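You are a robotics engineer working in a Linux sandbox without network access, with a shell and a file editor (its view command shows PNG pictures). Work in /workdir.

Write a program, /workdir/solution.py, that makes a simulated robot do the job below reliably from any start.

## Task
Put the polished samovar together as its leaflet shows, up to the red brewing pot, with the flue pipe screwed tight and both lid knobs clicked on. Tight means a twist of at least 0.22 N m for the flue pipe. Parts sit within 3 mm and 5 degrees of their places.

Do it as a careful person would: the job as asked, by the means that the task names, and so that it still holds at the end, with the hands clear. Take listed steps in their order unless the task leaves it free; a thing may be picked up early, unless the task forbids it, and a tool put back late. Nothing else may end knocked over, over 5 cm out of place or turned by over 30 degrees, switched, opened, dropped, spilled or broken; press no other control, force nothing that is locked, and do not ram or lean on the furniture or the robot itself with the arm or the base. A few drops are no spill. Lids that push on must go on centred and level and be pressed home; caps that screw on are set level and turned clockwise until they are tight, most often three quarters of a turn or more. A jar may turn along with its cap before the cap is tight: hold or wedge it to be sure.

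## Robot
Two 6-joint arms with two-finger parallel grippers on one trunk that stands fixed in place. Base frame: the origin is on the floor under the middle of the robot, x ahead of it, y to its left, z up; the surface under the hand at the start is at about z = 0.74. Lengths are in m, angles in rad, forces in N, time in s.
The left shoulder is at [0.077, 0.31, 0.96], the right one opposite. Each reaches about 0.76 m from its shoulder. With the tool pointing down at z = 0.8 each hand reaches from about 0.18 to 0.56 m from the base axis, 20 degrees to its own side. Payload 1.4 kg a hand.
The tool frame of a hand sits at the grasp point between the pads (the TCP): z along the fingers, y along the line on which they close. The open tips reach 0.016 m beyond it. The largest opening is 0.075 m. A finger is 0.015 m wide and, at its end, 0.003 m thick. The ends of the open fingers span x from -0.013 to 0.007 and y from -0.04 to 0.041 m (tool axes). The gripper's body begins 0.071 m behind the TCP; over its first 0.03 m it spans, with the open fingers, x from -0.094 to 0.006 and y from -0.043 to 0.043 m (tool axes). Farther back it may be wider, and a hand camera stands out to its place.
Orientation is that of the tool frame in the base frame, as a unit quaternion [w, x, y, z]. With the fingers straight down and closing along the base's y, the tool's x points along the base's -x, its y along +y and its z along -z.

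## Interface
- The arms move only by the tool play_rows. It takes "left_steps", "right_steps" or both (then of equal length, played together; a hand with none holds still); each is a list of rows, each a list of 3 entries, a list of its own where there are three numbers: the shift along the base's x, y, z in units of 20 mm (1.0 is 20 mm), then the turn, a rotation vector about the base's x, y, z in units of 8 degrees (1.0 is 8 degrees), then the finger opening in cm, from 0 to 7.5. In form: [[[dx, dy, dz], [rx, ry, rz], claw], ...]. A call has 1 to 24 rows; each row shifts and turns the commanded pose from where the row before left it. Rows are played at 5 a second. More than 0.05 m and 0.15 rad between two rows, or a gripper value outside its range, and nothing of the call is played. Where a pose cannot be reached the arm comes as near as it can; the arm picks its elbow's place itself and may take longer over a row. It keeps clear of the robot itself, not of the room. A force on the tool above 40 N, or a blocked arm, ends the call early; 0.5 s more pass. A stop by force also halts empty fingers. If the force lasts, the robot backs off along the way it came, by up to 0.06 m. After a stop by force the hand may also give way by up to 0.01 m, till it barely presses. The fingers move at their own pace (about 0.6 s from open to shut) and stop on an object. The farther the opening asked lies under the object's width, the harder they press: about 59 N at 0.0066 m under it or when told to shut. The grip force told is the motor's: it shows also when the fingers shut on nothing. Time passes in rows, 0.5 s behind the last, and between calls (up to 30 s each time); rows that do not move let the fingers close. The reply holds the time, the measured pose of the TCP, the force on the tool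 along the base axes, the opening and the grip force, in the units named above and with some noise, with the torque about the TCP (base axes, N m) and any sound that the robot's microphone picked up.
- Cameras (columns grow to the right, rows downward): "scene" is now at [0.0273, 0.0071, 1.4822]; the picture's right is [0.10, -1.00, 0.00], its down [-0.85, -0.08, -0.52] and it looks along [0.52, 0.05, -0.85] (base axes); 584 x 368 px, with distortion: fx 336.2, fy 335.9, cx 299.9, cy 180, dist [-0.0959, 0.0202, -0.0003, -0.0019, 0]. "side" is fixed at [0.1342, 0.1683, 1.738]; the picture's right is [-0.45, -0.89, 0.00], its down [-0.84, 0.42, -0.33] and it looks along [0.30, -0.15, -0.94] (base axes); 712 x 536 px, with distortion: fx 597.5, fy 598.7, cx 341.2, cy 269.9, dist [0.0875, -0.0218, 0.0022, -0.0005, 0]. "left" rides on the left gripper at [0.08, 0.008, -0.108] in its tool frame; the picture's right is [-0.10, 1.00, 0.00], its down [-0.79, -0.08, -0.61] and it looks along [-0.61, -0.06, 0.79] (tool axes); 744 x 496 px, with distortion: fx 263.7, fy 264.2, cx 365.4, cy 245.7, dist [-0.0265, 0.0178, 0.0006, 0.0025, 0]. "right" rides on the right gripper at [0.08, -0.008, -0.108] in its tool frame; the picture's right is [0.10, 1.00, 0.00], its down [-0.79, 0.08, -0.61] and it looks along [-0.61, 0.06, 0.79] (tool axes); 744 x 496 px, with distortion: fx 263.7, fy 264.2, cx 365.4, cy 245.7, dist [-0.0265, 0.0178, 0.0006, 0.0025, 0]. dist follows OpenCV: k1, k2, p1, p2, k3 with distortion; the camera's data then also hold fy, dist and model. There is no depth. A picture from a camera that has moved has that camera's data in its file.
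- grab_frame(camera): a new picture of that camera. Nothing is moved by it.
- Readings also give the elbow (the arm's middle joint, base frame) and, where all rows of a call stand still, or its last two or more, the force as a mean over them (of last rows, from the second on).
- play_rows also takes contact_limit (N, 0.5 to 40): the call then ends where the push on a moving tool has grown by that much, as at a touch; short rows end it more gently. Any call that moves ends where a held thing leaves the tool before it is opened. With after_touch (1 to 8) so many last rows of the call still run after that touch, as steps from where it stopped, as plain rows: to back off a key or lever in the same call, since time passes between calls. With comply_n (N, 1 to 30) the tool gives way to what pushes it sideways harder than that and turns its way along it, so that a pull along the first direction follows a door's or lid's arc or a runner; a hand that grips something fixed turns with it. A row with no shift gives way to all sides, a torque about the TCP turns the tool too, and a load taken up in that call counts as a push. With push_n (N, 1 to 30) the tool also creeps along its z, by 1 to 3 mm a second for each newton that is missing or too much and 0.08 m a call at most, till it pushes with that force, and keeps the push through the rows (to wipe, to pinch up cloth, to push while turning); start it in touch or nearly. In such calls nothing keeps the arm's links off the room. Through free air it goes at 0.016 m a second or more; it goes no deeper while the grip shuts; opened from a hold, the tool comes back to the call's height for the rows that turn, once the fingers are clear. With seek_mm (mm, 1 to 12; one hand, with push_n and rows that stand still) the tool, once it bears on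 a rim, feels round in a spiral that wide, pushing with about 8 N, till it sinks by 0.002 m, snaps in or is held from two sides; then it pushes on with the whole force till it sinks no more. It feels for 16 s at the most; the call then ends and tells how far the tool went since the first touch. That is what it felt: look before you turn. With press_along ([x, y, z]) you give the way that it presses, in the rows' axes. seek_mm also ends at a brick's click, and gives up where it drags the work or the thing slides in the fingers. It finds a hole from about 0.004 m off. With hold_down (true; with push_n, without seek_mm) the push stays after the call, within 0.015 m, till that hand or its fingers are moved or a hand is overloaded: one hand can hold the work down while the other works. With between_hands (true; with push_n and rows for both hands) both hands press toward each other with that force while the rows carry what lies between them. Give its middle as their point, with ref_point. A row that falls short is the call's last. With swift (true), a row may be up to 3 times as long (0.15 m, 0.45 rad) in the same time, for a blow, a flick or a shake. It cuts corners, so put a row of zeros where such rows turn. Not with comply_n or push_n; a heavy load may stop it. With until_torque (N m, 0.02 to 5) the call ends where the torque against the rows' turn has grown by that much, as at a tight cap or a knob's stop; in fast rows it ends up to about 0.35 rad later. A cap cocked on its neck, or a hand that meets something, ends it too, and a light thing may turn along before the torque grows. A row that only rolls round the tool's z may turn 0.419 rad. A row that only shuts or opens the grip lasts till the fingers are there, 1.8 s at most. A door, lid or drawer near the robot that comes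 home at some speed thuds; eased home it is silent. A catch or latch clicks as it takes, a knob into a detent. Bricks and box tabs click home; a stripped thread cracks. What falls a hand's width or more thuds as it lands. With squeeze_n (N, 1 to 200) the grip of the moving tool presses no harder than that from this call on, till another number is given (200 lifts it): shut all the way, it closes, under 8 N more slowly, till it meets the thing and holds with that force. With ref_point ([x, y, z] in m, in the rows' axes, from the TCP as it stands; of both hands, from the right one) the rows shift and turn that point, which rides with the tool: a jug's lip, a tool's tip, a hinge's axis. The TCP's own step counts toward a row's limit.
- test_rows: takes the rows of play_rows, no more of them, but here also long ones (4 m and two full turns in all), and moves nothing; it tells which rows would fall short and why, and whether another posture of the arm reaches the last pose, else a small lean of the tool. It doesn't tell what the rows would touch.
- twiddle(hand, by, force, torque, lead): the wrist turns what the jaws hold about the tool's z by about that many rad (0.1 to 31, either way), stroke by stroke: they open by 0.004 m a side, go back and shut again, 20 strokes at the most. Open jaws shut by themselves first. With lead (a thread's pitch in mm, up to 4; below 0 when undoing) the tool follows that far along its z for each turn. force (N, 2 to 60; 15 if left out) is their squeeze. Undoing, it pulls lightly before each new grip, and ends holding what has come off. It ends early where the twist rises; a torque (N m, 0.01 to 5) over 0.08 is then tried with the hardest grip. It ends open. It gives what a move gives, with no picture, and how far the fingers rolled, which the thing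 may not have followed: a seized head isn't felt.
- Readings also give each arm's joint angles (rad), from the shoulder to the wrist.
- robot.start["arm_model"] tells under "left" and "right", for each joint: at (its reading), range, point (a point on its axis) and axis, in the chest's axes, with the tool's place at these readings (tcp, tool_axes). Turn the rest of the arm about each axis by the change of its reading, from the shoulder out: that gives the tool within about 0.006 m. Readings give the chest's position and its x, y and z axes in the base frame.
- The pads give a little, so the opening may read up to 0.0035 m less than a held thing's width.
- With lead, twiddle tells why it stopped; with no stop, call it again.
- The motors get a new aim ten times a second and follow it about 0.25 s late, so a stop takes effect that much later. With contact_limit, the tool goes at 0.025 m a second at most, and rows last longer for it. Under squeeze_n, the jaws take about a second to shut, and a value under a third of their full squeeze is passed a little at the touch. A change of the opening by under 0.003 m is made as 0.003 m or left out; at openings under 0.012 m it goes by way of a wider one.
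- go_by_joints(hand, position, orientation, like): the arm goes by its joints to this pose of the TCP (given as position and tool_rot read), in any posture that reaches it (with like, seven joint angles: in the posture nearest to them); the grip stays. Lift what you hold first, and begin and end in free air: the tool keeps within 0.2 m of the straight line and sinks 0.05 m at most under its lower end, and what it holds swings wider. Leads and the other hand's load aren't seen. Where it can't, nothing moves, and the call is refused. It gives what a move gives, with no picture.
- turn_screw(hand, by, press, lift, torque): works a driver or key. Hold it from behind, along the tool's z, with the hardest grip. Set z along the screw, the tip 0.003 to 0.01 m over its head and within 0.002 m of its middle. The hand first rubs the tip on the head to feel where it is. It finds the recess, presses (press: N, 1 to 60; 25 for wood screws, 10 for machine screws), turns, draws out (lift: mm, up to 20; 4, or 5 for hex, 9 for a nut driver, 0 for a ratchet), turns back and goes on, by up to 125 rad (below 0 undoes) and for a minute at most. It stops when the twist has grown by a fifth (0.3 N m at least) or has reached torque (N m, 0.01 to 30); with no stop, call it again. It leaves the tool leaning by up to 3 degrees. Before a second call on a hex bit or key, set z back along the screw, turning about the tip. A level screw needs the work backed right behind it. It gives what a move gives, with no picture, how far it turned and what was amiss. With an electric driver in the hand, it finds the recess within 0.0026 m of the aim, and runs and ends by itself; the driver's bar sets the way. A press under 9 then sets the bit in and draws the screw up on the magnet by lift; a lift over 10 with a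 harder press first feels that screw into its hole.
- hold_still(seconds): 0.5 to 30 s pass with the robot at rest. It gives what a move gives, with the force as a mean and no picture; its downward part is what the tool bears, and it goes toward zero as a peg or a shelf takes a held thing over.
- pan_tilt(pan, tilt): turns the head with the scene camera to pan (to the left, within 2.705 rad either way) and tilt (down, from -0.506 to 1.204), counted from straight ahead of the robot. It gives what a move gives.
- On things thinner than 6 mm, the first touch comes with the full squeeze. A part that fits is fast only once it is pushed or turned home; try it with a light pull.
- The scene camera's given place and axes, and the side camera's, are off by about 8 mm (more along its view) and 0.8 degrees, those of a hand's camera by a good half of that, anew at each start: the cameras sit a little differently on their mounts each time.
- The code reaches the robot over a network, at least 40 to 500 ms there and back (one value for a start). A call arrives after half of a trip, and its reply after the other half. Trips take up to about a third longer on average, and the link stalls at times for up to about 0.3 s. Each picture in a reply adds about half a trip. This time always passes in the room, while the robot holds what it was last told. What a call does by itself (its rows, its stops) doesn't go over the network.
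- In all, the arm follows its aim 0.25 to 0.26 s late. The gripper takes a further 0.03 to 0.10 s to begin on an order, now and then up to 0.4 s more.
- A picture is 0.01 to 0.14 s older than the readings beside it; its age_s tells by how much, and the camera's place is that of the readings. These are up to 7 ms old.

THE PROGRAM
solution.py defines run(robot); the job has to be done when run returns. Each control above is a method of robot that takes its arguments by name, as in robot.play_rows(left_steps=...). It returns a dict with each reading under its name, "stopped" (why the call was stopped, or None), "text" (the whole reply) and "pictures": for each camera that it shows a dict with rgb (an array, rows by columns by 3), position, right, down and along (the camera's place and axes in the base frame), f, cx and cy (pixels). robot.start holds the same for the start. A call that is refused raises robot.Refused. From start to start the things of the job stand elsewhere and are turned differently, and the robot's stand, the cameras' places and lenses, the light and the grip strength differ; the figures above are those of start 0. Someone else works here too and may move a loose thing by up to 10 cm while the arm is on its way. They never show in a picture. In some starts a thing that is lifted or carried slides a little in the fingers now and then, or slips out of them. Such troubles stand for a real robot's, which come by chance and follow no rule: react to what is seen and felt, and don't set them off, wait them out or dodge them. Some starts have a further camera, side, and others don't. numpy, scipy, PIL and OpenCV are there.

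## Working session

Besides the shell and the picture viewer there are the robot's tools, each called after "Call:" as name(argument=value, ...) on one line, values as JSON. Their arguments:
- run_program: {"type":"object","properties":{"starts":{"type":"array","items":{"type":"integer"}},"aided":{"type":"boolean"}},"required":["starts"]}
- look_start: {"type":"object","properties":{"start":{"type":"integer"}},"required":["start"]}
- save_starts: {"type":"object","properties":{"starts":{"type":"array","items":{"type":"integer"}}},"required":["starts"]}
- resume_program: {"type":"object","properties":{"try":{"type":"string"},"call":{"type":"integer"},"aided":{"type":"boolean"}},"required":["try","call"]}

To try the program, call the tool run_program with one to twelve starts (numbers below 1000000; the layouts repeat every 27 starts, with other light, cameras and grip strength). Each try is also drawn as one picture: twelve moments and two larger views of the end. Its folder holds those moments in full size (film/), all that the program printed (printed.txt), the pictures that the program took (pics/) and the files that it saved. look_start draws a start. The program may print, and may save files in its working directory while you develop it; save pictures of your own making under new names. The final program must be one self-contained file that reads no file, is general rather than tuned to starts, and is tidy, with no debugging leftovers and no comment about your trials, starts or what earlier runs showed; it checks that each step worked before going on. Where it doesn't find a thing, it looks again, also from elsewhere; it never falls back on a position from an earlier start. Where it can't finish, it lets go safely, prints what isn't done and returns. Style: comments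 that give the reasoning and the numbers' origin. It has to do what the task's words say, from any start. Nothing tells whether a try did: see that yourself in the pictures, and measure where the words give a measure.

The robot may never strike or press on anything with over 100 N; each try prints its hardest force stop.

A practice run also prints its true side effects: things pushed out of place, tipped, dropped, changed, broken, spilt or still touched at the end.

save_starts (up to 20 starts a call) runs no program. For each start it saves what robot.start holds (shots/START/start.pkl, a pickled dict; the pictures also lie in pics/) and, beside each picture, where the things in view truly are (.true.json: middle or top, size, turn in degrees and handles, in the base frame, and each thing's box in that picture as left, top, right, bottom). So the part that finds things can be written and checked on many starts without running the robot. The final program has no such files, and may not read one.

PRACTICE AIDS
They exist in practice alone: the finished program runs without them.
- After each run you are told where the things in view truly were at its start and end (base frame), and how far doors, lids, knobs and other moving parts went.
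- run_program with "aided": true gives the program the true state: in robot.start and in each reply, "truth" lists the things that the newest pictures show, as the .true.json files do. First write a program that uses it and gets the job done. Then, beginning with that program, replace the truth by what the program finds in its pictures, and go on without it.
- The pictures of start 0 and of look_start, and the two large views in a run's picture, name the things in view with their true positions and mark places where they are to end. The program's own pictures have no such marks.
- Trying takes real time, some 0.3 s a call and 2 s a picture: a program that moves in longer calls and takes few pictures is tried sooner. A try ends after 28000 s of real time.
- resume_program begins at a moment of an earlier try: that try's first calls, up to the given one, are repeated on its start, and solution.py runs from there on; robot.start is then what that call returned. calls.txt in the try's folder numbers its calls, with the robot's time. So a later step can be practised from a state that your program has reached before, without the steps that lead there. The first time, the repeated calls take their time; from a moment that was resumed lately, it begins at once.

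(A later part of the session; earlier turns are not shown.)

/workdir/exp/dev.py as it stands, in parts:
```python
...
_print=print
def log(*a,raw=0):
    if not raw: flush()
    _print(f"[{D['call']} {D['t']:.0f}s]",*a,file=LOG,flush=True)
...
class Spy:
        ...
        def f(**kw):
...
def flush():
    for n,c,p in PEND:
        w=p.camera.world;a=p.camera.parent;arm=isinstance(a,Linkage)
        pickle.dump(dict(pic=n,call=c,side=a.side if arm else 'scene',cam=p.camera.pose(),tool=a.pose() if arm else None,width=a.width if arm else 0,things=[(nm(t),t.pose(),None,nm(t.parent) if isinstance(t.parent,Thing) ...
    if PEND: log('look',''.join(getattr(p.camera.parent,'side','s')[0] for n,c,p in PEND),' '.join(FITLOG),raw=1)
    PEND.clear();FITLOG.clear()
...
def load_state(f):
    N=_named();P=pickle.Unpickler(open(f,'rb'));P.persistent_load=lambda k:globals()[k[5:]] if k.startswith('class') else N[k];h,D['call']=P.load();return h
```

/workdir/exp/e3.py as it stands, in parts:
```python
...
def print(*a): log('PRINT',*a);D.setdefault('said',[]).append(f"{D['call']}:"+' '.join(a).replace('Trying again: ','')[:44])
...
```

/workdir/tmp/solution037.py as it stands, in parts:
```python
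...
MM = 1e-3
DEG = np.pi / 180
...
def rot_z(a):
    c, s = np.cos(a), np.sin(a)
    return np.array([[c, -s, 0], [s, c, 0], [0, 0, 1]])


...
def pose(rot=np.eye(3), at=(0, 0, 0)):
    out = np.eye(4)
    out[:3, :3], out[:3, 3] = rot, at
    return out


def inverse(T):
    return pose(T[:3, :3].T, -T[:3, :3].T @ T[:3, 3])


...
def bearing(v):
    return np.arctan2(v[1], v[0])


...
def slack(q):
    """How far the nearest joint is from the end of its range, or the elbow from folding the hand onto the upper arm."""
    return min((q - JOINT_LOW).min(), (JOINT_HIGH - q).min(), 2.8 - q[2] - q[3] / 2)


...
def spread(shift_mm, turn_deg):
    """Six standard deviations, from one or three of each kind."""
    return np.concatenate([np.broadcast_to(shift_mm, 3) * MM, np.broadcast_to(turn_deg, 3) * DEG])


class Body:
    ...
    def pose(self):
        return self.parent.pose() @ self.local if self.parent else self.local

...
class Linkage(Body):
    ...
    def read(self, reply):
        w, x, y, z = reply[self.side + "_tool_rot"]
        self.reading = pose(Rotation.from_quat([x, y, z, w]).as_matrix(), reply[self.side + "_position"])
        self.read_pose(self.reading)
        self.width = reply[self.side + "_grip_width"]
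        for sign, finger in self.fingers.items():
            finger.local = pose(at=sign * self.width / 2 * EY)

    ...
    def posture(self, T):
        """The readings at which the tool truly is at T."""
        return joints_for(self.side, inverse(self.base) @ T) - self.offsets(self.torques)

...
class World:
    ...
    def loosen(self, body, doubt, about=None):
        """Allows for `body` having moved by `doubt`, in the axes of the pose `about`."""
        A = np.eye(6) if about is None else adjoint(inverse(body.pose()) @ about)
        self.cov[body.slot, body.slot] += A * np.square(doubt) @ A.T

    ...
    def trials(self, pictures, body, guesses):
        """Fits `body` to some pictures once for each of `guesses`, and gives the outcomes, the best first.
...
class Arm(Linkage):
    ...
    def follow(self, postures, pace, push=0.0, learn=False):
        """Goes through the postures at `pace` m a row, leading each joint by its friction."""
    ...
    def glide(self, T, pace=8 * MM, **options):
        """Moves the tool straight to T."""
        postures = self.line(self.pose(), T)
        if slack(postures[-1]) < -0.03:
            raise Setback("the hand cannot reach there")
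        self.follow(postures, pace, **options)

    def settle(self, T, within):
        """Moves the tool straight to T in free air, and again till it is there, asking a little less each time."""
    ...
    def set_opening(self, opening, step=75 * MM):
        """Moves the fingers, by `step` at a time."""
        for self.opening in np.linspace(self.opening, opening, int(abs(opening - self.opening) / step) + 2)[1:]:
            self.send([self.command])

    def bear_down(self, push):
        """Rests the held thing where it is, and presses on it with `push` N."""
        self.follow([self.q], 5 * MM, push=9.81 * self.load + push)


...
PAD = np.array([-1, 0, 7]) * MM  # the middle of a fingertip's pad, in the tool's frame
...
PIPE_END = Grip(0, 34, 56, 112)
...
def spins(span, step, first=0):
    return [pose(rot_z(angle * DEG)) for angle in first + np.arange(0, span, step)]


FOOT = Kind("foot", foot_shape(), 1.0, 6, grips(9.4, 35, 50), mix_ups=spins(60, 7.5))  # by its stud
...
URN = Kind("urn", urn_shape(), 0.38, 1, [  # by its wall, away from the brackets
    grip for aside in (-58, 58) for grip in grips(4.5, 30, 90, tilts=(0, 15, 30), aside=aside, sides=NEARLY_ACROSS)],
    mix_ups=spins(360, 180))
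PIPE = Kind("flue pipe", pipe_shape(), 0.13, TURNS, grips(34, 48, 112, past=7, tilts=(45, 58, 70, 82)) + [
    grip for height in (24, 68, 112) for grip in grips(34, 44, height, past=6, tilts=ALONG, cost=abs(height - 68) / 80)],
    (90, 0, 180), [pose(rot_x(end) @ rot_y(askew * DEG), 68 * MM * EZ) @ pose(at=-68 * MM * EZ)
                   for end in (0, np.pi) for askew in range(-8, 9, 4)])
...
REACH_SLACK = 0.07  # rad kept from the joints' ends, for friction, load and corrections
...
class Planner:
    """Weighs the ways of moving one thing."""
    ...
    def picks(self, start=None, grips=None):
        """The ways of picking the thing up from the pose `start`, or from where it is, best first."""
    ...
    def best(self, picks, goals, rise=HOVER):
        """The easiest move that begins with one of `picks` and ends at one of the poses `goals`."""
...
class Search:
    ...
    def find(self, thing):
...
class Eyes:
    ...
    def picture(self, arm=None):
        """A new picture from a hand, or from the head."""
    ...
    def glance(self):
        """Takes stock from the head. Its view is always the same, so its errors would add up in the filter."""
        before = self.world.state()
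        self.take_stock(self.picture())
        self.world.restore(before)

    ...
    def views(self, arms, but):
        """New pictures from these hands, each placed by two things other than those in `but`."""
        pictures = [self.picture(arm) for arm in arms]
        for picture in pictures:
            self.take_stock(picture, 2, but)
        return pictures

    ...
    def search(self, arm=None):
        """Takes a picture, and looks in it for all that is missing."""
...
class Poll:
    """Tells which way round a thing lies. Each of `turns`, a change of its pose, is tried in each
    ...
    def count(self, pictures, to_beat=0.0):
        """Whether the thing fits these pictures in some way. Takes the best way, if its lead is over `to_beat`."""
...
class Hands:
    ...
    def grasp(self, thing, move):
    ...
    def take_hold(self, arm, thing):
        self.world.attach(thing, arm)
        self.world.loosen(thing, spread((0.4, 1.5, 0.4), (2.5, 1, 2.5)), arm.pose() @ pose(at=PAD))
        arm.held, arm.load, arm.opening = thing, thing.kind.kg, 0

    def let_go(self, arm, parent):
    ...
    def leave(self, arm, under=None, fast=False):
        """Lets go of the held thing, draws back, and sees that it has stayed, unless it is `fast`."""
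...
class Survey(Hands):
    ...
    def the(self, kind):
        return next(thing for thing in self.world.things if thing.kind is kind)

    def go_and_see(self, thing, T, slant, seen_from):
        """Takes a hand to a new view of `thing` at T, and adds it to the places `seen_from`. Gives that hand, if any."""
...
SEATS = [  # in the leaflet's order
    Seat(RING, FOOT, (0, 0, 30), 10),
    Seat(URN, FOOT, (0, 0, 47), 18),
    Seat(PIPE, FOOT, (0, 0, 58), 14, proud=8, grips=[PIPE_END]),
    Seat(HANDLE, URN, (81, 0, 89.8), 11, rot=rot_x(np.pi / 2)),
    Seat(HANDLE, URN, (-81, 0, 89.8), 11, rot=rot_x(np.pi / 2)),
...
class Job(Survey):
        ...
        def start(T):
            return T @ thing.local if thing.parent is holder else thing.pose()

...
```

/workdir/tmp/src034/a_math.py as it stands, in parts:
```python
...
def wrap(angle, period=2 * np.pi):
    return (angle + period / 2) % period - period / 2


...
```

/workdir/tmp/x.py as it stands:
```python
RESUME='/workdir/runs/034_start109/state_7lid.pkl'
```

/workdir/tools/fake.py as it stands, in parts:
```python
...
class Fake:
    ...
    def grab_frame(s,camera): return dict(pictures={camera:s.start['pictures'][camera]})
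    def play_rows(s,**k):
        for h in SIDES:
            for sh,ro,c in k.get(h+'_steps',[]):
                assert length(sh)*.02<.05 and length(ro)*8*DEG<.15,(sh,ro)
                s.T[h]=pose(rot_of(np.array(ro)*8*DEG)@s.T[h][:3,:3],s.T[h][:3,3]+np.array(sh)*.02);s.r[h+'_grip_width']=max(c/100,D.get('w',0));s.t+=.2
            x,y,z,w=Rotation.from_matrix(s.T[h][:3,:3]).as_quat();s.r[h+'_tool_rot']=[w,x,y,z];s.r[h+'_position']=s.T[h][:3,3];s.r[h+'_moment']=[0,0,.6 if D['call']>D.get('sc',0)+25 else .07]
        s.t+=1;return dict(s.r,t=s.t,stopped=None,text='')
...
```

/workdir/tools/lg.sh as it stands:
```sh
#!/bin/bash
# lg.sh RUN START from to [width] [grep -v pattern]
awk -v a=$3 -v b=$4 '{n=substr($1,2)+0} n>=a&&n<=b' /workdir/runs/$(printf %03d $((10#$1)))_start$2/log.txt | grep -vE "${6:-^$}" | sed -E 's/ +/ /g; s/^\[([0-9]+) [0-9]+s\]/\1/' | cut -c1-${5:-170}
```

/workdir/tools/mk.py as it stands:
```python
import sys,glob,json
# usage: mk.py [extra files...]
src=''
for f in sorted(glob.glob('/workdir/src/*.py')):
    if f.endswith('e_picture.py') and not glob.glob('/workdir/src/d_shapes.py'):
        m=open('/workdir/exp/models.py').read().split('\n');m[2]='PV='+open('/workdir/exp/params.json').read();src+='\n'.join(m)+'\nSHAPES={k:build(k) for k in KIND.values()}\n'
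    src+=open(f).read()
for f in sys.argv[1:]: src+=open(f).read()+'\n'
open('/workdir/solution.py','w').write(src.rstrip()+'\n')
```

```bash
cd /workdir && cat > exp/e7.py <<'EOF'
# experiment: turn the urn on the foot after the pipe is tight
def yaws(robot,tag):
    u={t['name']:t for t in D['truth']};log('YAWS',tag,[(k[-4:],u[k]['yaw'],(np.array(u[k]['centre'])*1e3).round().tolist()) for k in('samovar foot','vent ring','samovar urn','flue pipe')])
def run(robot):
    robot=Spy(robot)
    try:
        h=load_state(RESUME)
        for a in h.arms: a.reply=robot.start
        foot,urn=h.the(FOOT),h.the(URN);h.eyes.glance();yaws(robot,'start')
        seen=[]
        for v in range(2):
            arm=h.go_and_see(foot,foot.pose(),66*DEG,seen);P=h.eyes.views([arm],but=[foot]);T0=foot.pose()
            for by in spins(60,5,-30):
                def guess():
                    h.world.turn(foot,by);h.world.turn(urn,inverse(by));h.world.loosen(foot,spread(.5,(0,0,8)));return 0
                for tr in h.world.trials(P,foot,[guess]): log('  PAD %.0f q%.0f ev %.1f yaw %.1f'%(bearing(by[:,0])/DEG,tr.quality*100,tr.evidence,bearing(tr.pose[:,0])/DEG%60))
        for turn in TURNS_TRIED:
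            goal=urn.pose()@pose(rot_z(turn*DEG));pl=Planner(urn);move=pl.best(pl.picks(),[goal]);log('MOVE',move.arm.side,move.cost)
            h.grasp(urn,move);arm=move.arm;arm.load=0;yaws(robot,'held');start=urn.pose()
            for s in np.linspace(0,1,6)[1:]:
                arm.glide(start@pose(rot_z(s*turn*DEG))@inverse(urn.local),pace=2*MM);log('  moment',arm.reply[arm.side+'_moment'],'yaw %.1f'%(bearing(urn.pose()[:,0])/DEG))
            h.eyes.picture(arm);yaws(robot,'turned')
            h.leave(arm,foot);yaws(robot,'left');Poll(urn,spins(41,5,-20)).count([h.eyes.picture(arm)])
        flush()
    except Exception:
        import traceback;log(traceback.format_exc());_print(traceback.format_exc()[-500:])
EOF
printf "RESUME='/workdir/runs/034_start105/state_4handle.pkl'\nTURNS_TRIED=(-10,-15,15)\n" > tmp/x.py; python tools/mk.py exp/dev.py exp/e3.py exp/e7.py tmp/x.py
```

```text
(no output)
```

Call:
resume_program(try="034_start105", call=484, aided=true)

```text
start 105: the program ran to its end; ended at 805 s after 73 calls; force stops 0; side effects: none; picture: runs/038_start105/film.png
truly, at the start (base frame, m): samovar foot middle [0.476, 0.137, 0.776], turned 166.0 degrees; vent ring middle [0.225, 0.222, 0.752], turned 150.0 degrees; samovar urn middle [0.456, 0.342, 0.796], turned -97.0 degrees; tap key middle [0.442, -0.271, 0.767], turned -178.0 degrees; samovar handle middle [0.511, -0.165, 0.757], turned -93.0 degrees; samovar handle middle [0.509, -0.225, 0.757], turned -93.0 degrees; samovar lid middle [0.393, -0.067, 0.753], turned -87.0 degrees; samovar crown middle [0.24, 0.074, 0.754], turned -60.0 degrees; red brewing pot middle [0.25, -0.17, 0.769], turned 100.0 degrees; brewing pot lid middle [0.386, -0.234, 0.754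], turned -174.0 degrees; flue pipe middle [0.308, 0.373, 0.757], turned -94.0 degrees; lid knob middle [0.34, -0.159, 0.749], turned -80.0 degrees; lid knob middle [0.369, 0.152, 0.749], turned -93.0 degrees; polishing holder middle [0.511, -0.164, 0.753], turned -93.0 degrees; samovar leaflet middle [0.675, 0.131, 0.873], turned -92.0 degrees
truly, at the end (base frame, m): samovar foot middle [0.357, 0.038, 0.776], turned 128.0 degrees; samovar urn middle [0.337, 0.018, 0.843], turned -42.0 degrees; tap key middle [0.442, -0.271, 0.767], turned -178.0 degrees; samovar handle middle [0.511, -0.165, 0.757], turned -93.0 degrees; samovar handle middle [0.509, -0.225, 0.757], turned -93.0 degrees; samovar lid middle [0.368, 0.241, 0.753], turned -91.0 degrees; samovar crown middle [0.405, 0.486, 0.754], turned 60.0 degrees; red brewing pot middle [0.25, -0.17, 0.769], turned 100.0 degrees; brewing pot lid middle [0.386, -0.234, 0.754], turned -174.0 degrees; flue pipe middle [0.357, 0.038, 0.866], turned 142.0 degrees; lid knob middle [0.34, -0.159, 0.749], turned -80.0 degrees; lid knob middle [0.333, -0.084, 0.749], turned -95.0 degrees; polishing holder middle [0.511, -0.164, 0.753], turned -93.0 degrees; samovar leaflet middle [0.675, 0.131, 0.873], turned -92.0 degrees
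```

```bash
cd /workdir && cp tmp/solution037.py solution.py; cut -c1-190 runs/038_start105/log.txt | grep -av "way \|opening\|TEXT" | sed 's/  */ /g' | head -120
```

```text
[485 0s] look s urn68 pipe65 hold76 foot83 pot70 lid80 hand60 cap83 knob82 knob82
[485 0s] YAWS start [('foot', 139.0, [358.0, 52.0, 776.0]), ('ring', 115.0, [358.0, 53.0, 782.0]), (' urn', -31.0, [343.0, 28.0, 843.0]), ('pipe', 153.0, [358.0, 52.0, 866.0])]
[485 0s] VIEW foot right d 0.27 el 24 apart [] cpu 0.8
[488 724s] look r urn59 hold75
[488 724s] PAD -30 q69 ev 53.7 yaw 2.8
[488 724s] PAD -25 q71 ev 56.1 yaw 7.6
[488 724s] PAD -20 q70 ev 54.6 yaw 11.2
[488 724s] PAD -15 q71 ev 57.7 yaw 19.0
[488 724s] PAD -10 q72 ev 58.7 yaw 18.6
[488 724s] PAD -5 q73 ev 57.4 yaw 18.7
[488 724s] PAD 0 q68 ev 52.7 yaw 27.2
[488 724s] PAD 5 q67 ev 52.1 yaw 34.1
[488 724s] PAD 10 q66 ev 50.2 yaw 35.4
[488 724s] PAD 15 q65 ev 49.8 yaw 44.1
[488 724s] PAD 20 q66 ev 50.6 yaw 48.9
[488 724s] PAD 25 q67 ev 51.4 yaw 56.9
[488 724s] VIEW foot left d 0.27 el 36 apart [101] cpu 0.3
[491 733s] look l urn58 pipe39 lid77
[491 733s] PAD -30 q72 ev 48.5 yaw 56.5
[491 733s] PAD -25 q72 ev 48.5 yaw 1.6
[491 733s] PAD -20 q72 ev 47.7 yaw 8.0
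[491 733s] PAD -15 q72 ev 48.4 yaw 11.9
[491 733s] PAD -10 q71 ev 46.8 yaw 16.8
[491 733s] PAD -5 q73 ev 49.9 yaw 24.8
[491 733s] PAD 0 q73 ev 49.2 yaw 27.8
[491 733s] PAD 5 q72 ev 48.5 yaw 33.7
[491 733s] PAD 10 q73 ev 49.6 yaw 39.2
[491 733s] PAD 15 q72 ev 48.2 yaw 41.1
[491 733s] PAD 20 q72 ev 49.8 yaw 46.0
[491 733s] PAD 25 q72 ev 48.7 yaw 52.4
[491 733s] MOVE left 0.6531600226550914
[493 737s] look l urn71 pipe63 foot78
[494 739s] glide l err [ 2.1 -0.9 -0.7] z 921.5 [-0.3, 0.1, 1.1] L 
[495 740s] glide l err [ 1.1 -0.6 -0.4] z 921.7 [2.7, -3.3, 0.1] L 
[496 741s] glide l err [-0.4 -1. -0.4] z 921.8 [1.8, -0.4, 0.4] L 
[497 741s] look l pipe62 foot79 | urn q67 d0.1,0.0 [358.8 52.3 787.5] t0.2 true [343. 28.] [787. 899.] t0 y-31.0
[498 743s] glide l err [-0.4 0.2 0.9] z 895.0 [0.4, -0.3, 1.1] L 
[502 747s] YAWS held [('foot', 139.0, [358.0, 52.0, 776.0]), ('ring', 115.0, [358.0, 53.0, 782.0]), (' urn', -31.0, [343.0, 28.0, 843.0]), ('pipe', 153.0, [358.0, 52.0, 866.0])]
[503 749s] glide l err [ 0.1 -1.8 0.5] z 788.0 [3.0, -3.1, 0.4] 
[503 749s] moment [-0.03, 0.3, 0.18] yaw -31.4
[504 750s] glide l err [ 0.3 -3.2 0.1] z 787.6 [3.6, -1.8, 0.4] 
[504 750s] moment [-0.31, 0.06, 0.38] yaw -32.3
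[505 751s] glide l err [ 0.3 -4.8 0.1] z 787.6 [2.7, -3.5, -0.4] 
[505 751s] moment [-0.07, 0.19, 0.36] yaw -34.8
[506 752s] glide l err [ 0.2 -5.5 0.1] z 787.6 [3.8, -2.9, 0.6] 
[506 752s] moment [-0.07, 0.22, 0.4] yaw -36.6
[507 753s] glide l err [ 0.1 -6.7 -0.4] z 787.1 [3.6, -4.7, -1.2] 
[507 753s] moment [0.0, 0.24, 0.42] yaw -38.5
[508 753s] look l 
[508 753s] YAWS turned [('foot', 132.0, [358.0, 49.0, 776.0]), ('ring', 108.0, [357.0, 50.0, 782.0]), (' urn', -38.0, [340.0, 27.0, 843.0]), ('pipe', 146.0, [358.0, 49.0, 866.0])]
[512 758s] glide l err [-0.5 0.4 -0.3] z 931.1 [0.1, -0.3, -1.3] 
[513 758s] look l pipe62 pot63 | foot q72 d0.1,0.0 [358.2 49.3 740.3] t0.1 true [358. 49.] [740. 812.] t0 y132.0 | urn q69 d5.6,1.9 [357.6 50.3 787.7] t0.2 true [340. 27.] [787. 899.] t0
[513 758s] YAWS left [('foot', 132.0, [358.0, 49.0, 776.0]), ('ring', 108.0, [357.0, 50.0, 782.0]), (' urn', -38.0, [340.0, 27.0, 843.0]), ('pipe', 146.0, [358.0, 49.0, 866.0])]
[514 758s] look l | TURN urn lead 94.1 yaw -37 t0 true [340. 27.] [787. 899.] t0 y-38.0
[514 758s] MOVE left 0.6407345812745202
[516 761s] look l urn71 pipe63 foot78
[517 763s] glide l err [0.1 0.1 0.9] z 923.4 [-0.7, -0.3, 0.1] L 
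[518 763s] look l pipe62 foot80 | urn q68 d0.0,0.0 [357.8 50.1 787.6] t0.2 true [340. 27.] [787. 899.] t0 y-38.0
[519 764s] glide l err [ 0.3 0.1 -0.7] z 893.6 [0.9, 0.1, 1.3] L 
[523 769s] YAWS held [('foot', 132.0, [358.0, 49.0, 776.0]), ('ring', 108.0, [357.0, 50.0, 782.0]), (' urn', -38.0, [340.0, 27.0, 843.0]), ('pipe', 146.0, [358.0, 49.0, 866.0])]
[524 770s] glide l err [ 0.3 -2.8 0.2] z 787.8 [2.6, -3.0, -0.3] 
[524 770s] moment [-0.08, 0.17, 0.29] yaw -38.5
[525 772s] glide l err [-0.4 -5.1 -0.1] z 787.5 [1.9, -0.6, -0.9] 
[525 772s] moment [-0.19, 0.19, 0.4] yaw -41.0
[526 773s] glide l err [ 3.1 -6.3 0.9] z 788.5 [6.6, -5.6, 0.0] 
[526 773s] moment [0.08, 0.37, 0.17] yaw -45.4
[527 774s] glide l err [ 2.6 -8.4 0.7] z 788.3 [3.0, -4.3, -1.8] 
[527 774s] moment [-0.07, 0.23, 0.26] yaw -47.9
[528 775s] glide l err [ 1.3 -9.7 -0.2] z 787.4 [0.1, -0.8, -2.9] 
[528 775s] moment [-0.11, 0.07, 0.35] yaw -50.9
[529 775s] look l 
[529 775s] YAWS turned [('foot', 118.0, [358.0, 42.0, 776.0]), ('ring', 95.0, [358.0, 43.0, 782.0]), (' urn', -51.0, [335.0, 25.0, 843.0]), ('pipe', 132.0, [358.0, 42.0, 866.0])]
[533 781s] glide l err [-0.2 -0.3 -0. ] z 933.4 [0.3, 0.3, -2.7] 
[534 781s] look l pipe54 hold31 pot63 | foot q58 d0.4,0.0 [357.6 45.2 740.3] t0.1 true [358. 42.] [740. 812.] t0 y118.0 | urn q69 d7.8,2.2 [357.7 45.5 787.5] t0.4 true [335. 25.] [787. 8
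[534 781s] YAWS left [('foot', 118.0, [358.0, 42.0, 776.0]), ('ring', 95.0, [358.0, 43.0, 782.0]), (' urn', -51.0, [335.0, 25.0, 843.0]), ('pipe', 132.0, [358.0, 42.0, 866.0])]
[535 781s] look l | TURN urn lead 86.5 yaw -51 t0 true [335. 25.] [787. 899.] t0 y-51.0
[535 781s] MOVE left 0.6677400961746759
[537 784s] look l urn68 pipe61 foot77 knob56
[538 786s] glide l err [ 0.2 -1.1 -1. ] z 921.4 [0.0, 0.2, 1.6] L 
[539 786s] look l pipe64 foot77 | urn q69 d0.1,0.2 [358. 44.7 787.3] t0.4 true [335. 25.] [787. 899.] t0 y-51.0
[540 787s] glide l err [-0.2 1.1 -2.1] z 891.8 [-1.5, 2.5, -0.5] L 
[541 788s] glide l err [-0.8 0.5 -0.4] z 893.5 [2.2, -2.0, -1.6] L 
[545 793s] YAWS held [('foot', 118.0, [358.0, 42.0, 776.0]), ('ring', 95.0, [358.0, 43.0, 782.0]), (' urn', -51.0, [335.0, 25.0, 843.0]), ('pipe', 132.0, [358.0, 42.0, 866.0])]
[546 794s] glide l err [ 0.2 1.6 -0.7] z 786.6 [-2.7, 3.1, 0.5] 
[546 794s] moment [-0.17, -0.1, -0.36] yaw -49.6
[547 796s] glide l err [-0.6 0.9 -0.6] z 786.7 [-3.0, 5.0, 0.0] 
[547 796s] moment [-0.21, -0.14, -0.45] yaw -47.1
[548 797s] glide l err [-1.4 1.4 -0.5] z 786.9 [-1.1, 3.1, -0.2] 
[548 797s] moment [-0.12, -0.04, -0.56] yaw -44.4
[549 798s] glide l err [-2.3 0.3 -0.7] z 786.6 [-2.4, 2.6, 0.3] 
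[549 798s] moment [0.05, 0.07, -0.51] yaw -41.6
[550 799s] glide l err [-3.1 -0.9 -0.7] z 786.6 [-3.2, 2.6, -0.1] 
[550 799s] moment [-0.01, 0.03, -0.48] yaw -38.9
[551 799s] look l 
[551 799s] YAWS turned [('foot', 128.0, [357.0, 38.0, 776.0]), ('ring', 104.0, [356.0, 39.0, 782.0]), (' urn', -42.0, [337.0, 18.0, 843.0]), ('pipe', 142.0, [357.0, 38.0, 866.0])]
[555 804s] glide l err [-0.7 0.1 0.1] z 934.5 [-0.2, 1.6, -2.8] 
[556 804s] look l pipe19 pot63 hold68 | foot q72 d5.8,0.0 [358. 37.9 740.3] t0.1 true [357. 38.] [740. 812.] t0 y128.0 | urn q70 d3.3,1.2 [357.4 38.8 788.1] t0.3 true [337. 18.] [787. 8
[556 804s] YAWS left [('foot', 128.0, [357.0, 38.0, 776.0]), ('ring', 104.0, [356.0, 39.0, 782.0]), (' urn', -42.0, [337.0, 18.0, 843.0]), ('pipe', 142.0, [357.0, 38.0, 866.0])]
[557 804s] look l | TURN urn lead 93.9 yaw -42 t0 true [337. 18.] [787. 899.] t0 y-42.0
```

```bash
cd /workdir
cat > tools/twists.py <<'EOF'
import re,sys,glob
for d in sorted(sum((glob.glob(f'/workdir/runs/{int(r):03d}_start*') for r in sys.argv[1:]),[]),key=lambda d:int(d.split('start')[1])):
    L=open(d+'/log.txt').read();L=L[L.find('STATE 3pipe'):L.find('STATE 4handle')];out=[]
    for l in L.split('\n'):
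        if m:=re.search(r'glide . err \[(.*?)\] z (\S+) \[.*?, .*?, (.*?)\] (-?\d\.\d+)',l): out.append('%d'%round(100*float(m[4]))+('*' if float(m[3])>9.5 else ''))
        elif 'opening 0.0' in l: out.append('|')
    print(d.split('start')[1].rjust(3),' '.join(out[-24:]))
EOF
python tools/twists.py 32 33 34; sh tools/lg.sh 034 105 440 456 150 | cut -c1-150
```

```text
 75 5 9 3* 14 13 9 | 8 6 10 10 8 10 6 6 7 10 5 7 14 | 31 10* 50*
 81 10 11 7 10 | 2 10 9 13 11 6 13 6 7 10 11 7 28 33* 38* 24* | 42* 60*
 82 4 7 8 11 9 9 4 9 9 10 7 | 7 11 8 7 4 10 10 8 11 12 36 54*
 83 10 8 9 8 6 9 8 9 10 | 5 12 6 14 3 6 5 8 5 11 8 6 35 49*
 84 7 5 9 7 7 10 10 7 7 10 7 9 | 11 11 11 10 10 5 3 6 7 41 58*
 85 | 6 10 9 5 10 7 13 10 9 7 8 11 4 | 9 7 5 6 6 9 10 4 55
 86 9 8 15 6 7 5 4 -2 | 4 5 7 8 10 5 9 2 11 6 7 18 26 12* 49*
 87 10 9 4 10 10 8 10 9 5 8 5 | 8 12 8 6 6 8 11 10 24 35* 35* 59*
 88 10* 8 8 9 10 10 4 5 | 4 5 9 11 6 8 9 6 7 7 4 11 23 16* 54*
 89 6 5 7 9 7 2 9 12 | 3 7 3 8 5 10 6 5 8 10 11 5 29 29* 46*
 90 6 13 11 6 5 5 8 3 | 8 8 11 8 7 6 5 8 8 4 29 45* 31* 19* 50*
 91 6 7 7 4 5 11 7 8 5 | 4 9 9 4 10 7 4 15 7 10 10 8 35 50*
 93 8 6 7 7 6 8 | 0 7 8 7 5 5 5 8 8 4 10 10 27 35* | 43* 59*
 94 9 9 5 8 5 9 9 | 8 4 3 7 9 8 4 7 7 6 32 26* 9* 36* 43* 61*
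 95 9 4 9 7 | 7 6 7 7 8 12 7 7 2 10 7 10 7 | 18 28 4* 37* 60*
 96 6 4 4 7 7 8 | 9 7 10 6 10 3 2 9 11 7 9 8 30 37* 19* | 73*
 97 9 10 5 2 | 5 9 7 6 3 6 4 9 5 6 10 7 6 | 8 29 27* 42* 47*
 98 8 11 3 10 6 8 10 6 | 5 2 4 9 7 9 7 5 8 7 5 7 8 | 48
 99 5 7 8 9 3 1 7 4 3 | 7 8 8 8 9 13 9 8 7 9 4 18 39 64*
100 8 5 9 3 12 9 6 | 3 9 10 5 10 5 7 3 4 8 8 5 7 24 41* 53*
101 | 6 2 6 10 | 11 5 11 10 6 | 6 5 4 10 | 3 31 34* 17* -1* 39* 48*
102 7 14 8 11 7 8 6 | 12 10 4 12 4 8 11 12 7 11 5 10 19 | 44 52*
103 10 9 11 11 4 | 8 1 12 10 13 5 6 6 10 21 2* 34* 43 43* 28* 8* 12* 56*
104 10 | 6 10 5 6 | 8 9 12 6 | 7 9 11 | 4 6 34 21* 17* 39* 43* 86*
105 10 | 1 10 6 11 9 7 9 9 26 8* 11* 9* 7* 8 9 28 22* 6* 41* | 43* 55*
106 7 5 7 5 11 6 7 7 6 8 7 9 10 | 4 8 10 6 10 13 32 8* 27* 48*
107 12 9 5 4 9 8 12 | 8 12 11 6 9 10 11 6 8 11 7 7 5 | 28 52*
108 | 5 6 7 6 8 9 10 7 9 11 9 5 26 13* | 9* 5* 7* 10* 28 31* 44* 48*
109 7 7 8 10 9 6 10 9 7 11 10 | 6 7 12 12 7 9 13 8 24 32* 44* 57*
110 8 7 7 9 7 8 8 7 5 | 13 7 9 5 7 6 10 5 4 7 12 5 42 57*
111 8 8 11 10 7 12 8 6 5 8 10 7 | 9 6 12 7 11 7 7 11 10 42 66*
112 9 5 10 6 9 5 | 6 12 7 8 4 | 5 12 9 10 11 9 7 10 37 46* 72*
113 11 6 6 11 6 5 7 9 | 5 9 7 6 6 7 10 11 8 11 6 35 15* 44* 49*
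114 9 7 11 7 6 5 8 8 9 5 | 13 8 14 6 11 9 8 11 4 11 8 37 56*
115 5 | 7 8 6 10 7 5 8 9 9 8 6 9 5 | 21 29* 40* 36* 0* 14* 43* 63*
116 10 7 5 11 7 7 13 7 4 | 8 8 8 7 14 13 7 12 9 9 9 10 45 63*
441 look lr foot80 hold73 pot70 hold75 | urn q70 d0.3,0.0 [358.6 51.9 787.5] t0.2 true [339. 31.] [787. 899.] t0 y-41.0 | pipe q55 d3.1,0.5 [359.1 52.
442 glide l err [ 0.5 -1.3 -0.5] z 926.0 [-2.3, 0.7, -0.9] L 
443 glide l err [-2.3 1.4 -0.3] z 926.2 [0.2, -0.3, -0.7] L 
444 glide l err [-0.3 -0. -1. ] z 925.5 [-5.1, 2.4, -1.2] L 
445 opening 0.0 width 33.4 53.0
446 glide l err [ 0. 2.1 -1.4] z 797.7 [-1.9, 0.8, 4.7] 0.01 
447 glide l err [-0.3 2.3 -0.1] z 797.5 [-0.2, 0.6, 5.7] 0.1 
448 glide l err [-0.2 2.7 -0.4] z 797.2 [-4.0, 4.1, 3.6] 0.06 
449 glide l err [-0.1 2.2 0.2] z 797.3 [-1.9, 2.8, 4.3] 0.11 
450 glide l err [-0.4 3.1 0. ] z 797.3 [-1.0, 1.1, 3.9] 0.09 
451 glide l err [ 0.1 3.2 -0.2] z 797.1 [-3.0, 3.8, 4.2] 0.07 
452 glide l err [0.6 3.2 0.5] z 797.6 [2.2, -0.4, 7.3] 0.09 
453 glide l err [ 1.3 2.9 -0. ] z 797.5 [0.9, 1.4, 3.7] 0.09 
454 glide l err [1.8 2.3 0. ] z 797.5 [2.4, 0.8, 4.8] 0.26 
455 glide l err [ 3. -2.2 -2.3] z 795.2 [4.3, -2.2, 12.8] 0.08 
456 glide l err [ 2.7 -1.8 0. ] z 795.2 [4.0, -4.3, 13.0] 0.11 
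```

```bash
cd /workdir && cat > exp/e8.py <<'EOF'
import numpy as np
def run(robot):
    side='left';f=open('log.txt','w')
    def look(tag):
        u={}
        for cam in('right',): u.update({t['name']:t for t in robot.grab_frame(camera=cam)['truth']})
        print(tag,[(k[-4:],u[k]['yaw'],u[k]['tilt'],[round(1e3*v) for v in u[k]['centre']]) for k in('samovar foot','vent ring','samovar urn','flue pipe') if k in u],file=f,flush=True)
    look('start')
    for i in range(24):
        r=robot.play_rows(**{side+'_steps':[[[0,0,0],[0,0,-.5],0]]})
        look(f"{i} m{r[side+'_moment'][2]} f{r[side+'_force']}")
EOF
cp exp/e8.py solution.py
```

```text
(no output)
```

Call:
resume_program(try="034_start105", call=453, aided=true)

```text
start 105: the program ran to its end; ended at 697 s after 49 calls; force stops 0; side effects: sv flue is still touched; picture: runs/039_start105/film.png
truly, at the start (base frame, m): samovar foot middle [0.476, 0.137, 0.776], turned 166.0 degrees; vent ring middle [0.225, 0.222, 0.752], turned 150.0 degrees; samovar urn middle [0.456, 0.342, 0.796], turned -97.0 degrees; tap key middle [0.442, -0.271, 0.767], turned -178.0 degrees; samovar handle middle [0.511, -0.165, 0.757], turned -93.0 degrees; samovar handle middle [0.509, -0.225, 0.757], turned -93.0 degrees; samovar lid middle [0.393, -0.067, 0.753], turned -87.0 degrees; samovar crown middle [0.24, 0.074, 0.754], turned -60.0 degrees; red brewing pot middle [0.25, -0.17, 0.769], turned 100.0 degrees; brewing pot lid middle [0.386, -0.234, 0.754], turned -174.0 degrees; flue pipe middle [0.308, 0.373, 0.757], turned -94.0 degrees; lid knob middle [0.34, -0.159, 0.749], turned -80.0 degrees; lid knob middle [0.369, 0.152, 0.749], turned -93.0 degrees; polishing holder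 middle [0.511, -0.164, 0.753], turned -93.0 degrees; samovar leaflet middle [0.675, 0.131, 0.873], turned -92.0 degrees
truly, at the end (base frame, m): samovar foot middle [0.359, 0.046, 0.776], turned 94.0 degrees; vent ring middle [0.359, 0.046, 0.782], turned 62.0 degrees; samovar urn middle [0.33, 0.045, 0.843], turned -88.0 degrees; tap key middle [0.442, -0.271, 0.767], turned -178.0 degrees; samovar handle middle [0.511, -0.165, 0.757], turned -93.0 degrees; samovar handle middle [0.509, -0.225, 0.757], turned -93.0 degrees; samovar lid middle [0.368, 0.241, 0.753], turned -91.0 degrees; samovar crown middle [0.405, 0.486, 0.754], turned 60.0 degrees; red brewing pot middle [0.25, -0.17, 0.769], turned 100.0 degrees; brewing pot lid middle [0.386, -0.234, 0.754], turned -174.0 degrees; flue pipe middle [0.359, 0.046, 0.866], turned 104.0 degrees; lid knob middle [0.34, -0.159, 0.749], turned -80.0 degrees; lid knob middle [0.333, -0.084, 0.749], turned -95.0 degrees; polishing holder middle [0.511, -0.164, 0.753], turned -93.0 degrees; samovar leaflet middle [0.675, 0.131, 0.873], turned -92.0 degrees
```

```bash
cd /workdir && cp tmp/solution037.py solution.py; cat $(ls -d runs/*_start105 | tail -1)/log.txt | tr -d "'," | cut -c1-200
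```

```text
start [(foot 141.0 0 [358 53 776]) (ring 109.0 0 [358 53 782]) ( urn -41.0 0 [339 31 843]) (pipe -179.0 0 [358 53 866])]
0 m0.05 f[3.5 -0.8 6.2] [(foot 141.0 0 [358 53 776]) (ring 109.0 0 [358 53 782]) ( urn -41.0 0 [339 31 843]) (pipe 177.0 0 [358 53 866])]
1 m0.05 f[0.6 0.8 5.0] [(foot 141.0 0 [358 53 776]) (ring 109.0 0 [358 53 782]) ( urn -41.0 0 [339 31 843]) (pipe 174.0 0 [358 53 866])]
2 m0.18 f[3.5 -1.3 6.7] [(foot 141.0 0 [358 53 776]) (ring 109.0 0 [358 53 782]) ( urn -41.0 0 [339 31 843]) (pipe 170.0 0 [358 53 866])]
3 m0.22 f[2.8 -2.1 7.7] [(foot 141.0 0 [358 53 776]) (ring 109.0 0 [358 53 782]) ( urn -41.0 0 [339 31 843]) (pipe 166.0 0 [358 53 866])]
4 m0.23 f[1.7 -0.7 6.5] [(foot 141.0 0 [358 53 776]) (ring 109.0 0 [358 53 782]) ( urn -41.0 0 [339 31 843]) (pipe 163.0 0 [358 53 866])]
5 m0.34 f[3.0 -2.6 6.2] [(foot 141.0 0 [358 53 776]) (ring 109.0 0 [358 53 782]) ( urn -41.0 0 [339 31 843]) (pipe 160.0 0 [358 53 866])]
6 m0.21 f[1.8 -1.5 5.8] [(foot 141.0 0 [358 53 776]) (ring 109.0 0 [358 53 782]) ( urn -41.0 0 [339 31 843]) (pipe 160.0 0 [358 53 866])]
7 m0.13 f[-0.7 -0.2 4.2] [(foot 141.0 0 [358 53 776]) (ring 109.0 0 [358 53 782]) ( urn -41.0 0 [339 31 843]) (pipe 160.0 0 [358 53 866])]
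8 m0.34 f[-1.5 1.7 4.1] [(foot 140.0 0 [358 53 776]) (ring 109.0 0 [358 53 782]) ( urn -41.0 0 [339 32 843]) (pipe 159.0 0 [358 53 866])]
9 m0.45 f[0.7 -0.1 5.4] [(foot 140.0 0 [358 54 776]) (ring 109.0 0 [358 53 782]) ( urn -42.0 0 [339 32 843]) (pipe 157.0 0 [358 54 866])]
10 m0.55 f[3.3 -1.8 7.7] [(foot 138.0 0 [359 54 776]) (ring 107.0 0 [359 54 782]) ( urn -43.0 0 [339 33 843]) (pipe 153.0 0 [359 54 866])]
11 m0.67 f[-0.6 1.1 3.7] [(foot 138.0 0 [359 54 776]) (ring 107.0 0 [359 54 782]) ( urn -44.0 0 [339 34 843]) (pipe 151.0 0 [359 54 866])]
12 m0.35 f[0.7 1.4 3.6] [(foot 134.0 0 [361 55 776]) (ring 102.0 0 [361 55 782]) ( urn -48.0 0 [340 36 843]) (pipe 146.0 0 [361 55 866])]
13 m0.56 f[3.4 -2.4 6.1] [(foot 130.0 0 [361 54 776]) (ring 99.0 0 [361 54 782]) ( urn -51.0 0 [339 36 843]) (pipe 142.0 0 [361 54 866])]
14 m0.6 f[0.9 -0.9 3.7] [(foot 127.0 0 [362 53 776]) (ring 96.0 0 [362 53 782]) ( urn -55.0 0 [339 36 843]) (pipe 139.0 0 [362 53 866])]
15 m0.55 f[3.0 -1.1 6.3] [(foot 123.0 0 [364 52 776]) (ring 92.0 0 [363 52 782]) ( urn -59.0 0 [339 37 843]) (pipe 135.0 0 [364 52 866])]
16 m0.49 f[5.1 -4.4 6.4] [(foot 119.0 0 [363 51 776]) (ring 87.0 0 [363 51 782]) ( urn -63.0 0 [337 38 843]) (pipe 130.0 0 [363 51 866])]
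17 m0.51 f[3.5 -1.8 5.3] [(foot 115.0 0 [363 50 776]) (ring 84.0 0 [363 50 782]) ( urn -67.0 0 [337 39 843]) (pipe 127.0 0 [363 50 866])]
18 m0.69 f[-0.1 -1.4 4.2] [(foot 112.0 0 [363 49 776]) (ring 80.0 0 [363 49 782]) ( urn -70.0 0 [336 39 843]) (pipe 123.0 0 [363 49 866])]
19 m0.65 f[1.6 -0.2 5.2] [(foot 108.0 0 [362 48 776]) (ring 77.0 0 [362 48 782]) ( urn -74.0 0 [334 40 843]) (pipe 119.0 0 [362 48 866])]
20 m0.63 f[0.9 -0.7 4.6] [(foot 105.0 0 [361 48 776]) (ring 73.0 0 [361 47 782]) ( urn -77.0 0 [333 41 843]) (pipe 116.0 0 [361 48 866])]
21 m0.43 f[4.3 -4.3 4.8] [(foot 100.0 0 [360 47 776]) (ring 69.0 0 [360 46 782]) ( urn -82.0 0 [331 43 843]) (pipe 111.0 0 [360 47 866])]
22 m0.54 f[1.6 -2.3 5.0] [(foot 96.0 0 [359 46 776]) (ring 65.0 0 [359 46 782]) ( urn -85.0 0 [330 44 843]) (pipe 107.0 0 [359 46 866])]
23 m0.7 f[2.2 -4.3 5.0] [(foot 94.0 0 [359 46 776]) (ring 62.0 0 [359 46 782]) ( urn -88.0 0 [330 45 843]) (pipe 104.0 0 [359 46 866])]
```

```bash
cd /workdir
cat > exp/e9.py <<'EOF'
# experiment: tighten and undo the pipe again and again
POLICIES={'now':lambda stiff,s:15+2*s if stiff else 7,'c7':lambda stiff,s:7,'c15':lambda stiff,s:15}
def angles(h,arm):
    h.robot.grab_frame(camera='scene');h.robot.grab_frame(camera=arm.side);u={t['name']:t for t in D['truth']};f=u['samovar foot']
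    return np.array([f['yaw'],u['samovar urn']['yaw']-f['yaw'],u['flue pipe']['yaw']-f['yaw'],1e3*f['centre'][0],1e3*f['centre'][1]])
def run(robot):
    robot=Spy(robot);rng=np.random.default_rng(1)
    try:
        h=load_state(RESUME)
        for a in h.arms: a.reply=robot.start
        foot,urn,pipe=h.the(FOOT),h.the(URN),h.the(PIPE);seat=SEATS[2]
        def rolled(T,angle):
            axis=pose(at=foot.pose()[:3,3]);return axis@pose(rot_z(angle))@inverse(axis)@T
        move=Planner(pipe).picks(grips=[PIPE_END])[0];arm=move.arm;h.grasp(pipe,move)
        def regrip(back_off):
            h.let_go(arm,foot);back=[arm.pose()]
            while slack(arm.posture(T:=rolled(back[-1],0.15)))>REACH_SLACK: back.append(T)
            back.append(rolled(back[-1],-back_off))
            arm.follow([arm.posture(T) for T in back],10*MM)
            h.world.loosen(foot,spread((5,5,0),0));h.world.loosen(urn,spread(0,(0,0,8)));Poll(foot,spins(61,6,first=-42)).count([h.eyes.picture(arm)])
            h.eyes.look(h.busy,pipe,urn)
            turn=bearing(back[-1][:,0])-bearing(arm.grip.tools[0][:,0])
            arm.settle(pose(rot_z(turn),np.r_[foot.pose()[:2,3],pipe.pose()[2,3]])@arm.grip.tools[0],within=1*MM)
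            arm.set_opening(0);h.take_hold(arm,pipe)
        first=angles(h,arm)
        for n in range(CYCLES):
            name=list(POLICIES)[n%len(POLICIES)];regrip(1.6);a0=angles(h,arm);T=arm.pose();tw=[]
            for step in(.07,.07,.2,.3,rng.uniform(.2,.5)):
                T=rolled(T,step);T[2,3]=arm.pose()[2,3];arm.glide(T,push=UNDO);tw.append(arm.reply[arm.side+'_moment'][2])
            regrip(.3);a=angles(h,arm);log('UNDO',wrap(a-a0,360),tw)
            T=arm.pose();stiff=strained=0;tw=[]
            while slack(arm.posture(T:=rolled(T,-0.07 if stiff else -0.3)))>REACH_SLACK:
                T[2,3]=arm.pose()[2,3];arm.glide(T,push=POLICIES[name](stiff,strained));twist=arm.reply[arm.side+'_moment'][2];tw.append(round(100*twist));twist-=.08
                stiff=4 if twist>.12 else max(stiff-1,0);strained+=twist>.27
                if twist>.38 or strained>5: break
            arm.bear_down(2);b=angles(h,arm)
            log('CYCLE',name,'change',wrap(b-a,360),'end %.0f'%wrap(b-first,360)[2],tw)
        flush()
    except Exception:
        import traceback;log(traceback.format_exc());_print(traceback.format_exc()[-500:])
EOF
printf "RESUME='/workdir/runs/034_start105/state_4handle.pkl'\nCYCLES=30;UNDO=10\n" > tmp/x.py; python tools/mk.py exp/dev.py exp/e3.py exp/e9.py tmp/x.py; grep -n "def wrap" -A3 src/a_math.py
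```

```text
106:def wrap(angle, period=2 * np.pi):
107-    return (angle + period / 2) % period - period / 2
108-
109-
```

Call:
resume_program(try="034_start105", call=484, aided=true)

```text
start 105: the program ran to its end; ended at 1900 s after 1030 calls; force stops 0; side effects: sv flue is still touched; picture: runs/040_start105/film.png
truly, at the start (base frame, m): samovar foot middle [0.476, 0.137, 0.776], turned 166.0 degrees; vent ring middle [0.225, 0.222, 0.752], turned 150.0 degrees; samovar urn middle [0.456, 0.342, 0.796], turned -97.0 degrees; tap key middle [0.442, -0.271, 0.767], turned -178.0 degrees; samovar handle middle [0.511, -0.165, 0.757], turned -93.0 degrees; samovar handle middle [0.509, -0.225, 0.757], turned -93.0 degrees; samovar lid middle [0.393, -0.067, 0.753], turned -87.0 degrees; samovar crown middle [0.24, 0.074, 0.754], turned -60.0 degrees; red brewing pot middle [0.25, -0.17, 0.769], turned 100.0 degrees; brewing pot lid middle [0.386, -0.234, 0.754], turned -174.0 degrees; flue pipe middle [0.308, 0.373, 0.757], turned -94.0 degrees; lid knob middle [0.34, -0.159, 0.749], turned -80.0 degrees; lid knob middle [0.369, 0.152, 0.749], turned -93.0 degrees; polishing holder middle [0.511, -0.164, 0.753], turned -93.0 degrees; samovar leaflet middle [0.675, 0.131, 0.873], turned -92.0 degrees
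truly, at the end (base frame, m): samovar foot middle [0.442, 0.161, 0.776], turned 42.0 degrees; samovar urn middle [0.42, 0.179, 0.843], turned -128.0 degrees; tap key middle [0.442, -0.271, 0.767], turned -178.0 degrees; samovar handle middle [0.511, -0.165, 0.757], turned -93.0 degrees; samovar handle middle [0.509, -0.225, 0.757], turned -93.0 degrees; samovar lid middle [0.359, 0.249, 0.753], turned -94.0 degrees; samovar crown middle [0.405, 0.486, 0.754], turned 60.0 degrees; red brewing pot middle [0.25, -0.17, 0.769], turned 100.0 degrees; brewing pot lid middle [0.386, -0.234, 0.754], turned -174.0 degrees; flue pipe middle [0.442, 0.161, 0.866], turned 37.0 degrees; lid knob middle [0.34, -0.159, 0.749], turned -80.0 degrees; lid knob middle [0.333, -0.084, 0.749], turned -95.0 degrees; samovar leaflet middle [0.675, 0.131, 0.873], turned -92.0 degrees; polishing holder middle [0.511, -0.164, 0.753], turned -93.0 degrees
```

```bash
cd /workdir && cp tmp/solution037.py solution.py; L=$(ls -d runs/*_start105 | tail -1)/log.txt; grep -a "CYCLE" $L | sed 's/^\[[^]]*\] CYCLE //; s/  */ /g; s/[,.]//g' | sort -s -k1,1 | cut -c1-150; grep -a UNDO $L | sed 's/^\[[^]]*\] //; s/  */ /g' | head -30 | cut -c1-90; grep -a -A12 Traceback $L
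```

```text
c15 change [ 0 0 -70 0 0] end -22 [6 13 40 34 25 5 44 47]
c15 change [-9 -1 0 3 1] end -22 [72]
c15 change [-1 0 0 1 0] end -21 [27 9 44 79]
c15 change [-11 0 0 5 4] end -21 [67]
c15 change [-11 0 0 5 6] end -21 [59]
c15 change [0 0 0 0 0] end -20 [59]
c15 change [-2 0 -1 2 0] end -21 [40 30 8 33 68]
c15 change [-6 0 0 4 3] end -20 [3 68]
c15 change [-12 1 0 6 7] end -19 [62]
c15 change [-6 -1 -1 4 1] end -19 [4 82]
c7 change [ 0 0 -56 0 0] end 2 [5 9 25 11 26 36 49]
c7 change [-8 0 0 4 2] end -22 [48]
c7 change [-13 0 1 2 -1] end -21 [10 61]
c7 change [-11 0 -1 3 0] end -22 [14 64]
c7 change [-10 0 0 5 3] end -21 [52]
c7 change [-12 0 0 3 2] end -20 [58]
c7 change [-13 0 1 -1 -1] end -20 [66]
c7 change [-12 0 0 3 1] end -20 [63]
c7 change [-13 0 -1 5 3] end -20 [53]
c7 change [-8 0 0 3 3] end -19 [58]
now change [ 0 0 -50 0 0] end 0 [4 11 40 38 21 1 32 57]
now change [-10 0 0 1 0] end -22 [51]
now change [-8 0 0 4 3] end -22 [34 12 22 69]
now change [-13 0 0 7 2] end -21 [51]
now change [-5 0 0 3 2] end -21 [35 72]
now change [-3 0 -1 1 2] end -21 [42 44 71]
now change [0 0 0 0 0] end -20 [50]
now change [-12 0 0 1 -1] end -20 [64]
now change [-12 -1 -1 5 5] end -20 [44 55]
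now change [-14 1 0 6 5] end -19 [56]
UNDO [ 0. 0. 50. 0. 0.] [-0.04, -0.42, -0.18, -0.04, -0.09]
UNDO [ 0. 0. 58. 0. 0.] [-0.11, -0.38, -0.23, -0.09, -0.09]
UNDO [ 0. 0. 46. 0. 0.] [-0.05, -0.44, -0.17, -0.08, -0.08]
UNDO [30. 0. 0. 2. 8.] [-0.49, -0.39, -0.5, -0.66, -0.51]
UNDO [47. 0. 0. 2. 4.] [-0.55, -0.6, -0.77, -0.57, -0.58]
UNDO [33. 0. 0. 2. 5.] [-0.36, -0.23, -0.69, -0.68, -0.76]
UNDO [21. 1. 0. 3. 2.] [-0.09, -0.18, -0.63, -0.64, -0.47]
UNDO [12. 0. 0. -3. -1.] [-0.46, -0.51, -0.23, -0.64, -0.26]
UNDO [37. 0. 0. 0. 5.] [-0.29, -0.1, -0.73, -0.47, -0.78]
UNDO [21. 0. 0. -2. 3.] [-0.56, -0.57, -0.18, -0.59, -0.64]
UNDO [27. 0. 0. -3. -2.] [-0.51, -0.68, -0.72, -0.6, -0.57]
UNDO [29. 0. 1. -2. -1.] [-0.36, -0.18, -0.47, -0.72, -0.61]
UNDO [29. 0. 0. 5. 6.] [-0.51, -0.67, -0.62, -0.6, -0.26]
UNDO [31. 0. 0. -3. 3.] [-0.52, -0.55, -0.05, -0.6, -0.61]
UNDO [27. 0. 0. -3. 1.] [-0.51, -0.43, -0.4, -0.75, -0.74]
UNDO [28. 0. 1. 1. 2.] [-0.56, -0.62, -0.64, -0.75, -0.07]
UNDO [22. 0. 1. 1. 5.] [-0.5, -0.6, -0.08, -0.42, -0.64]
UNDO [28. 0. 0. 2. 2.] [-0.54, -0.66, -0.58, -0.6, -0.09]
UNDO [27. 0. 0. 5. 9.] [-0.56, -0.63, -0.69, -0.68, -0.16]
UNDO [21. 0. -1. 3. 7.] [-0.64, -0.6, -0.62, -0.14, -0.46]
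UNDO [49. 0. 0. 2. 4.] [-0.46, -0.69, -0.61, -0.66, -0.51]
UNDO [25. 0. 1. -1. 5.] [-0.54, -0.53, -0.3, -0.6, -0.67]
UNDO [45. 0. 0. -2. 1.] [-0.59, -0.69, -0.68, -0.8, -0.59]
UNDO [51. 0. 0. -1. 0.] [-0.18, -0.53, -0.79, -0.67, -0.53]
UNDO [27. 1. 1. -5. -5.] [-0.55, -0.46, -0.32, -0.64, -0.49]
UNDO [39. 0. 1. -1. -5.] [-0.23, -0.08, -0.64, -0.76, -0.7]
UNDO [45. 0. 1. -3. 4.] [-0.36, -0.71, -0.69, -0.64, -0.58]
UNDO [41. -1. 0. 5. 5.] [-0.08, -0.36, -0.48, -0.45, -0.58]
UNDO [38. 0. 0. -1. -6.] [-0.54, -0.62, -0.59, -0.68, -0.63]
UNDO [28. 1. 1. -3. -3.] [-0.54, -0.6, -0.64, -0.11, -0.83]
```

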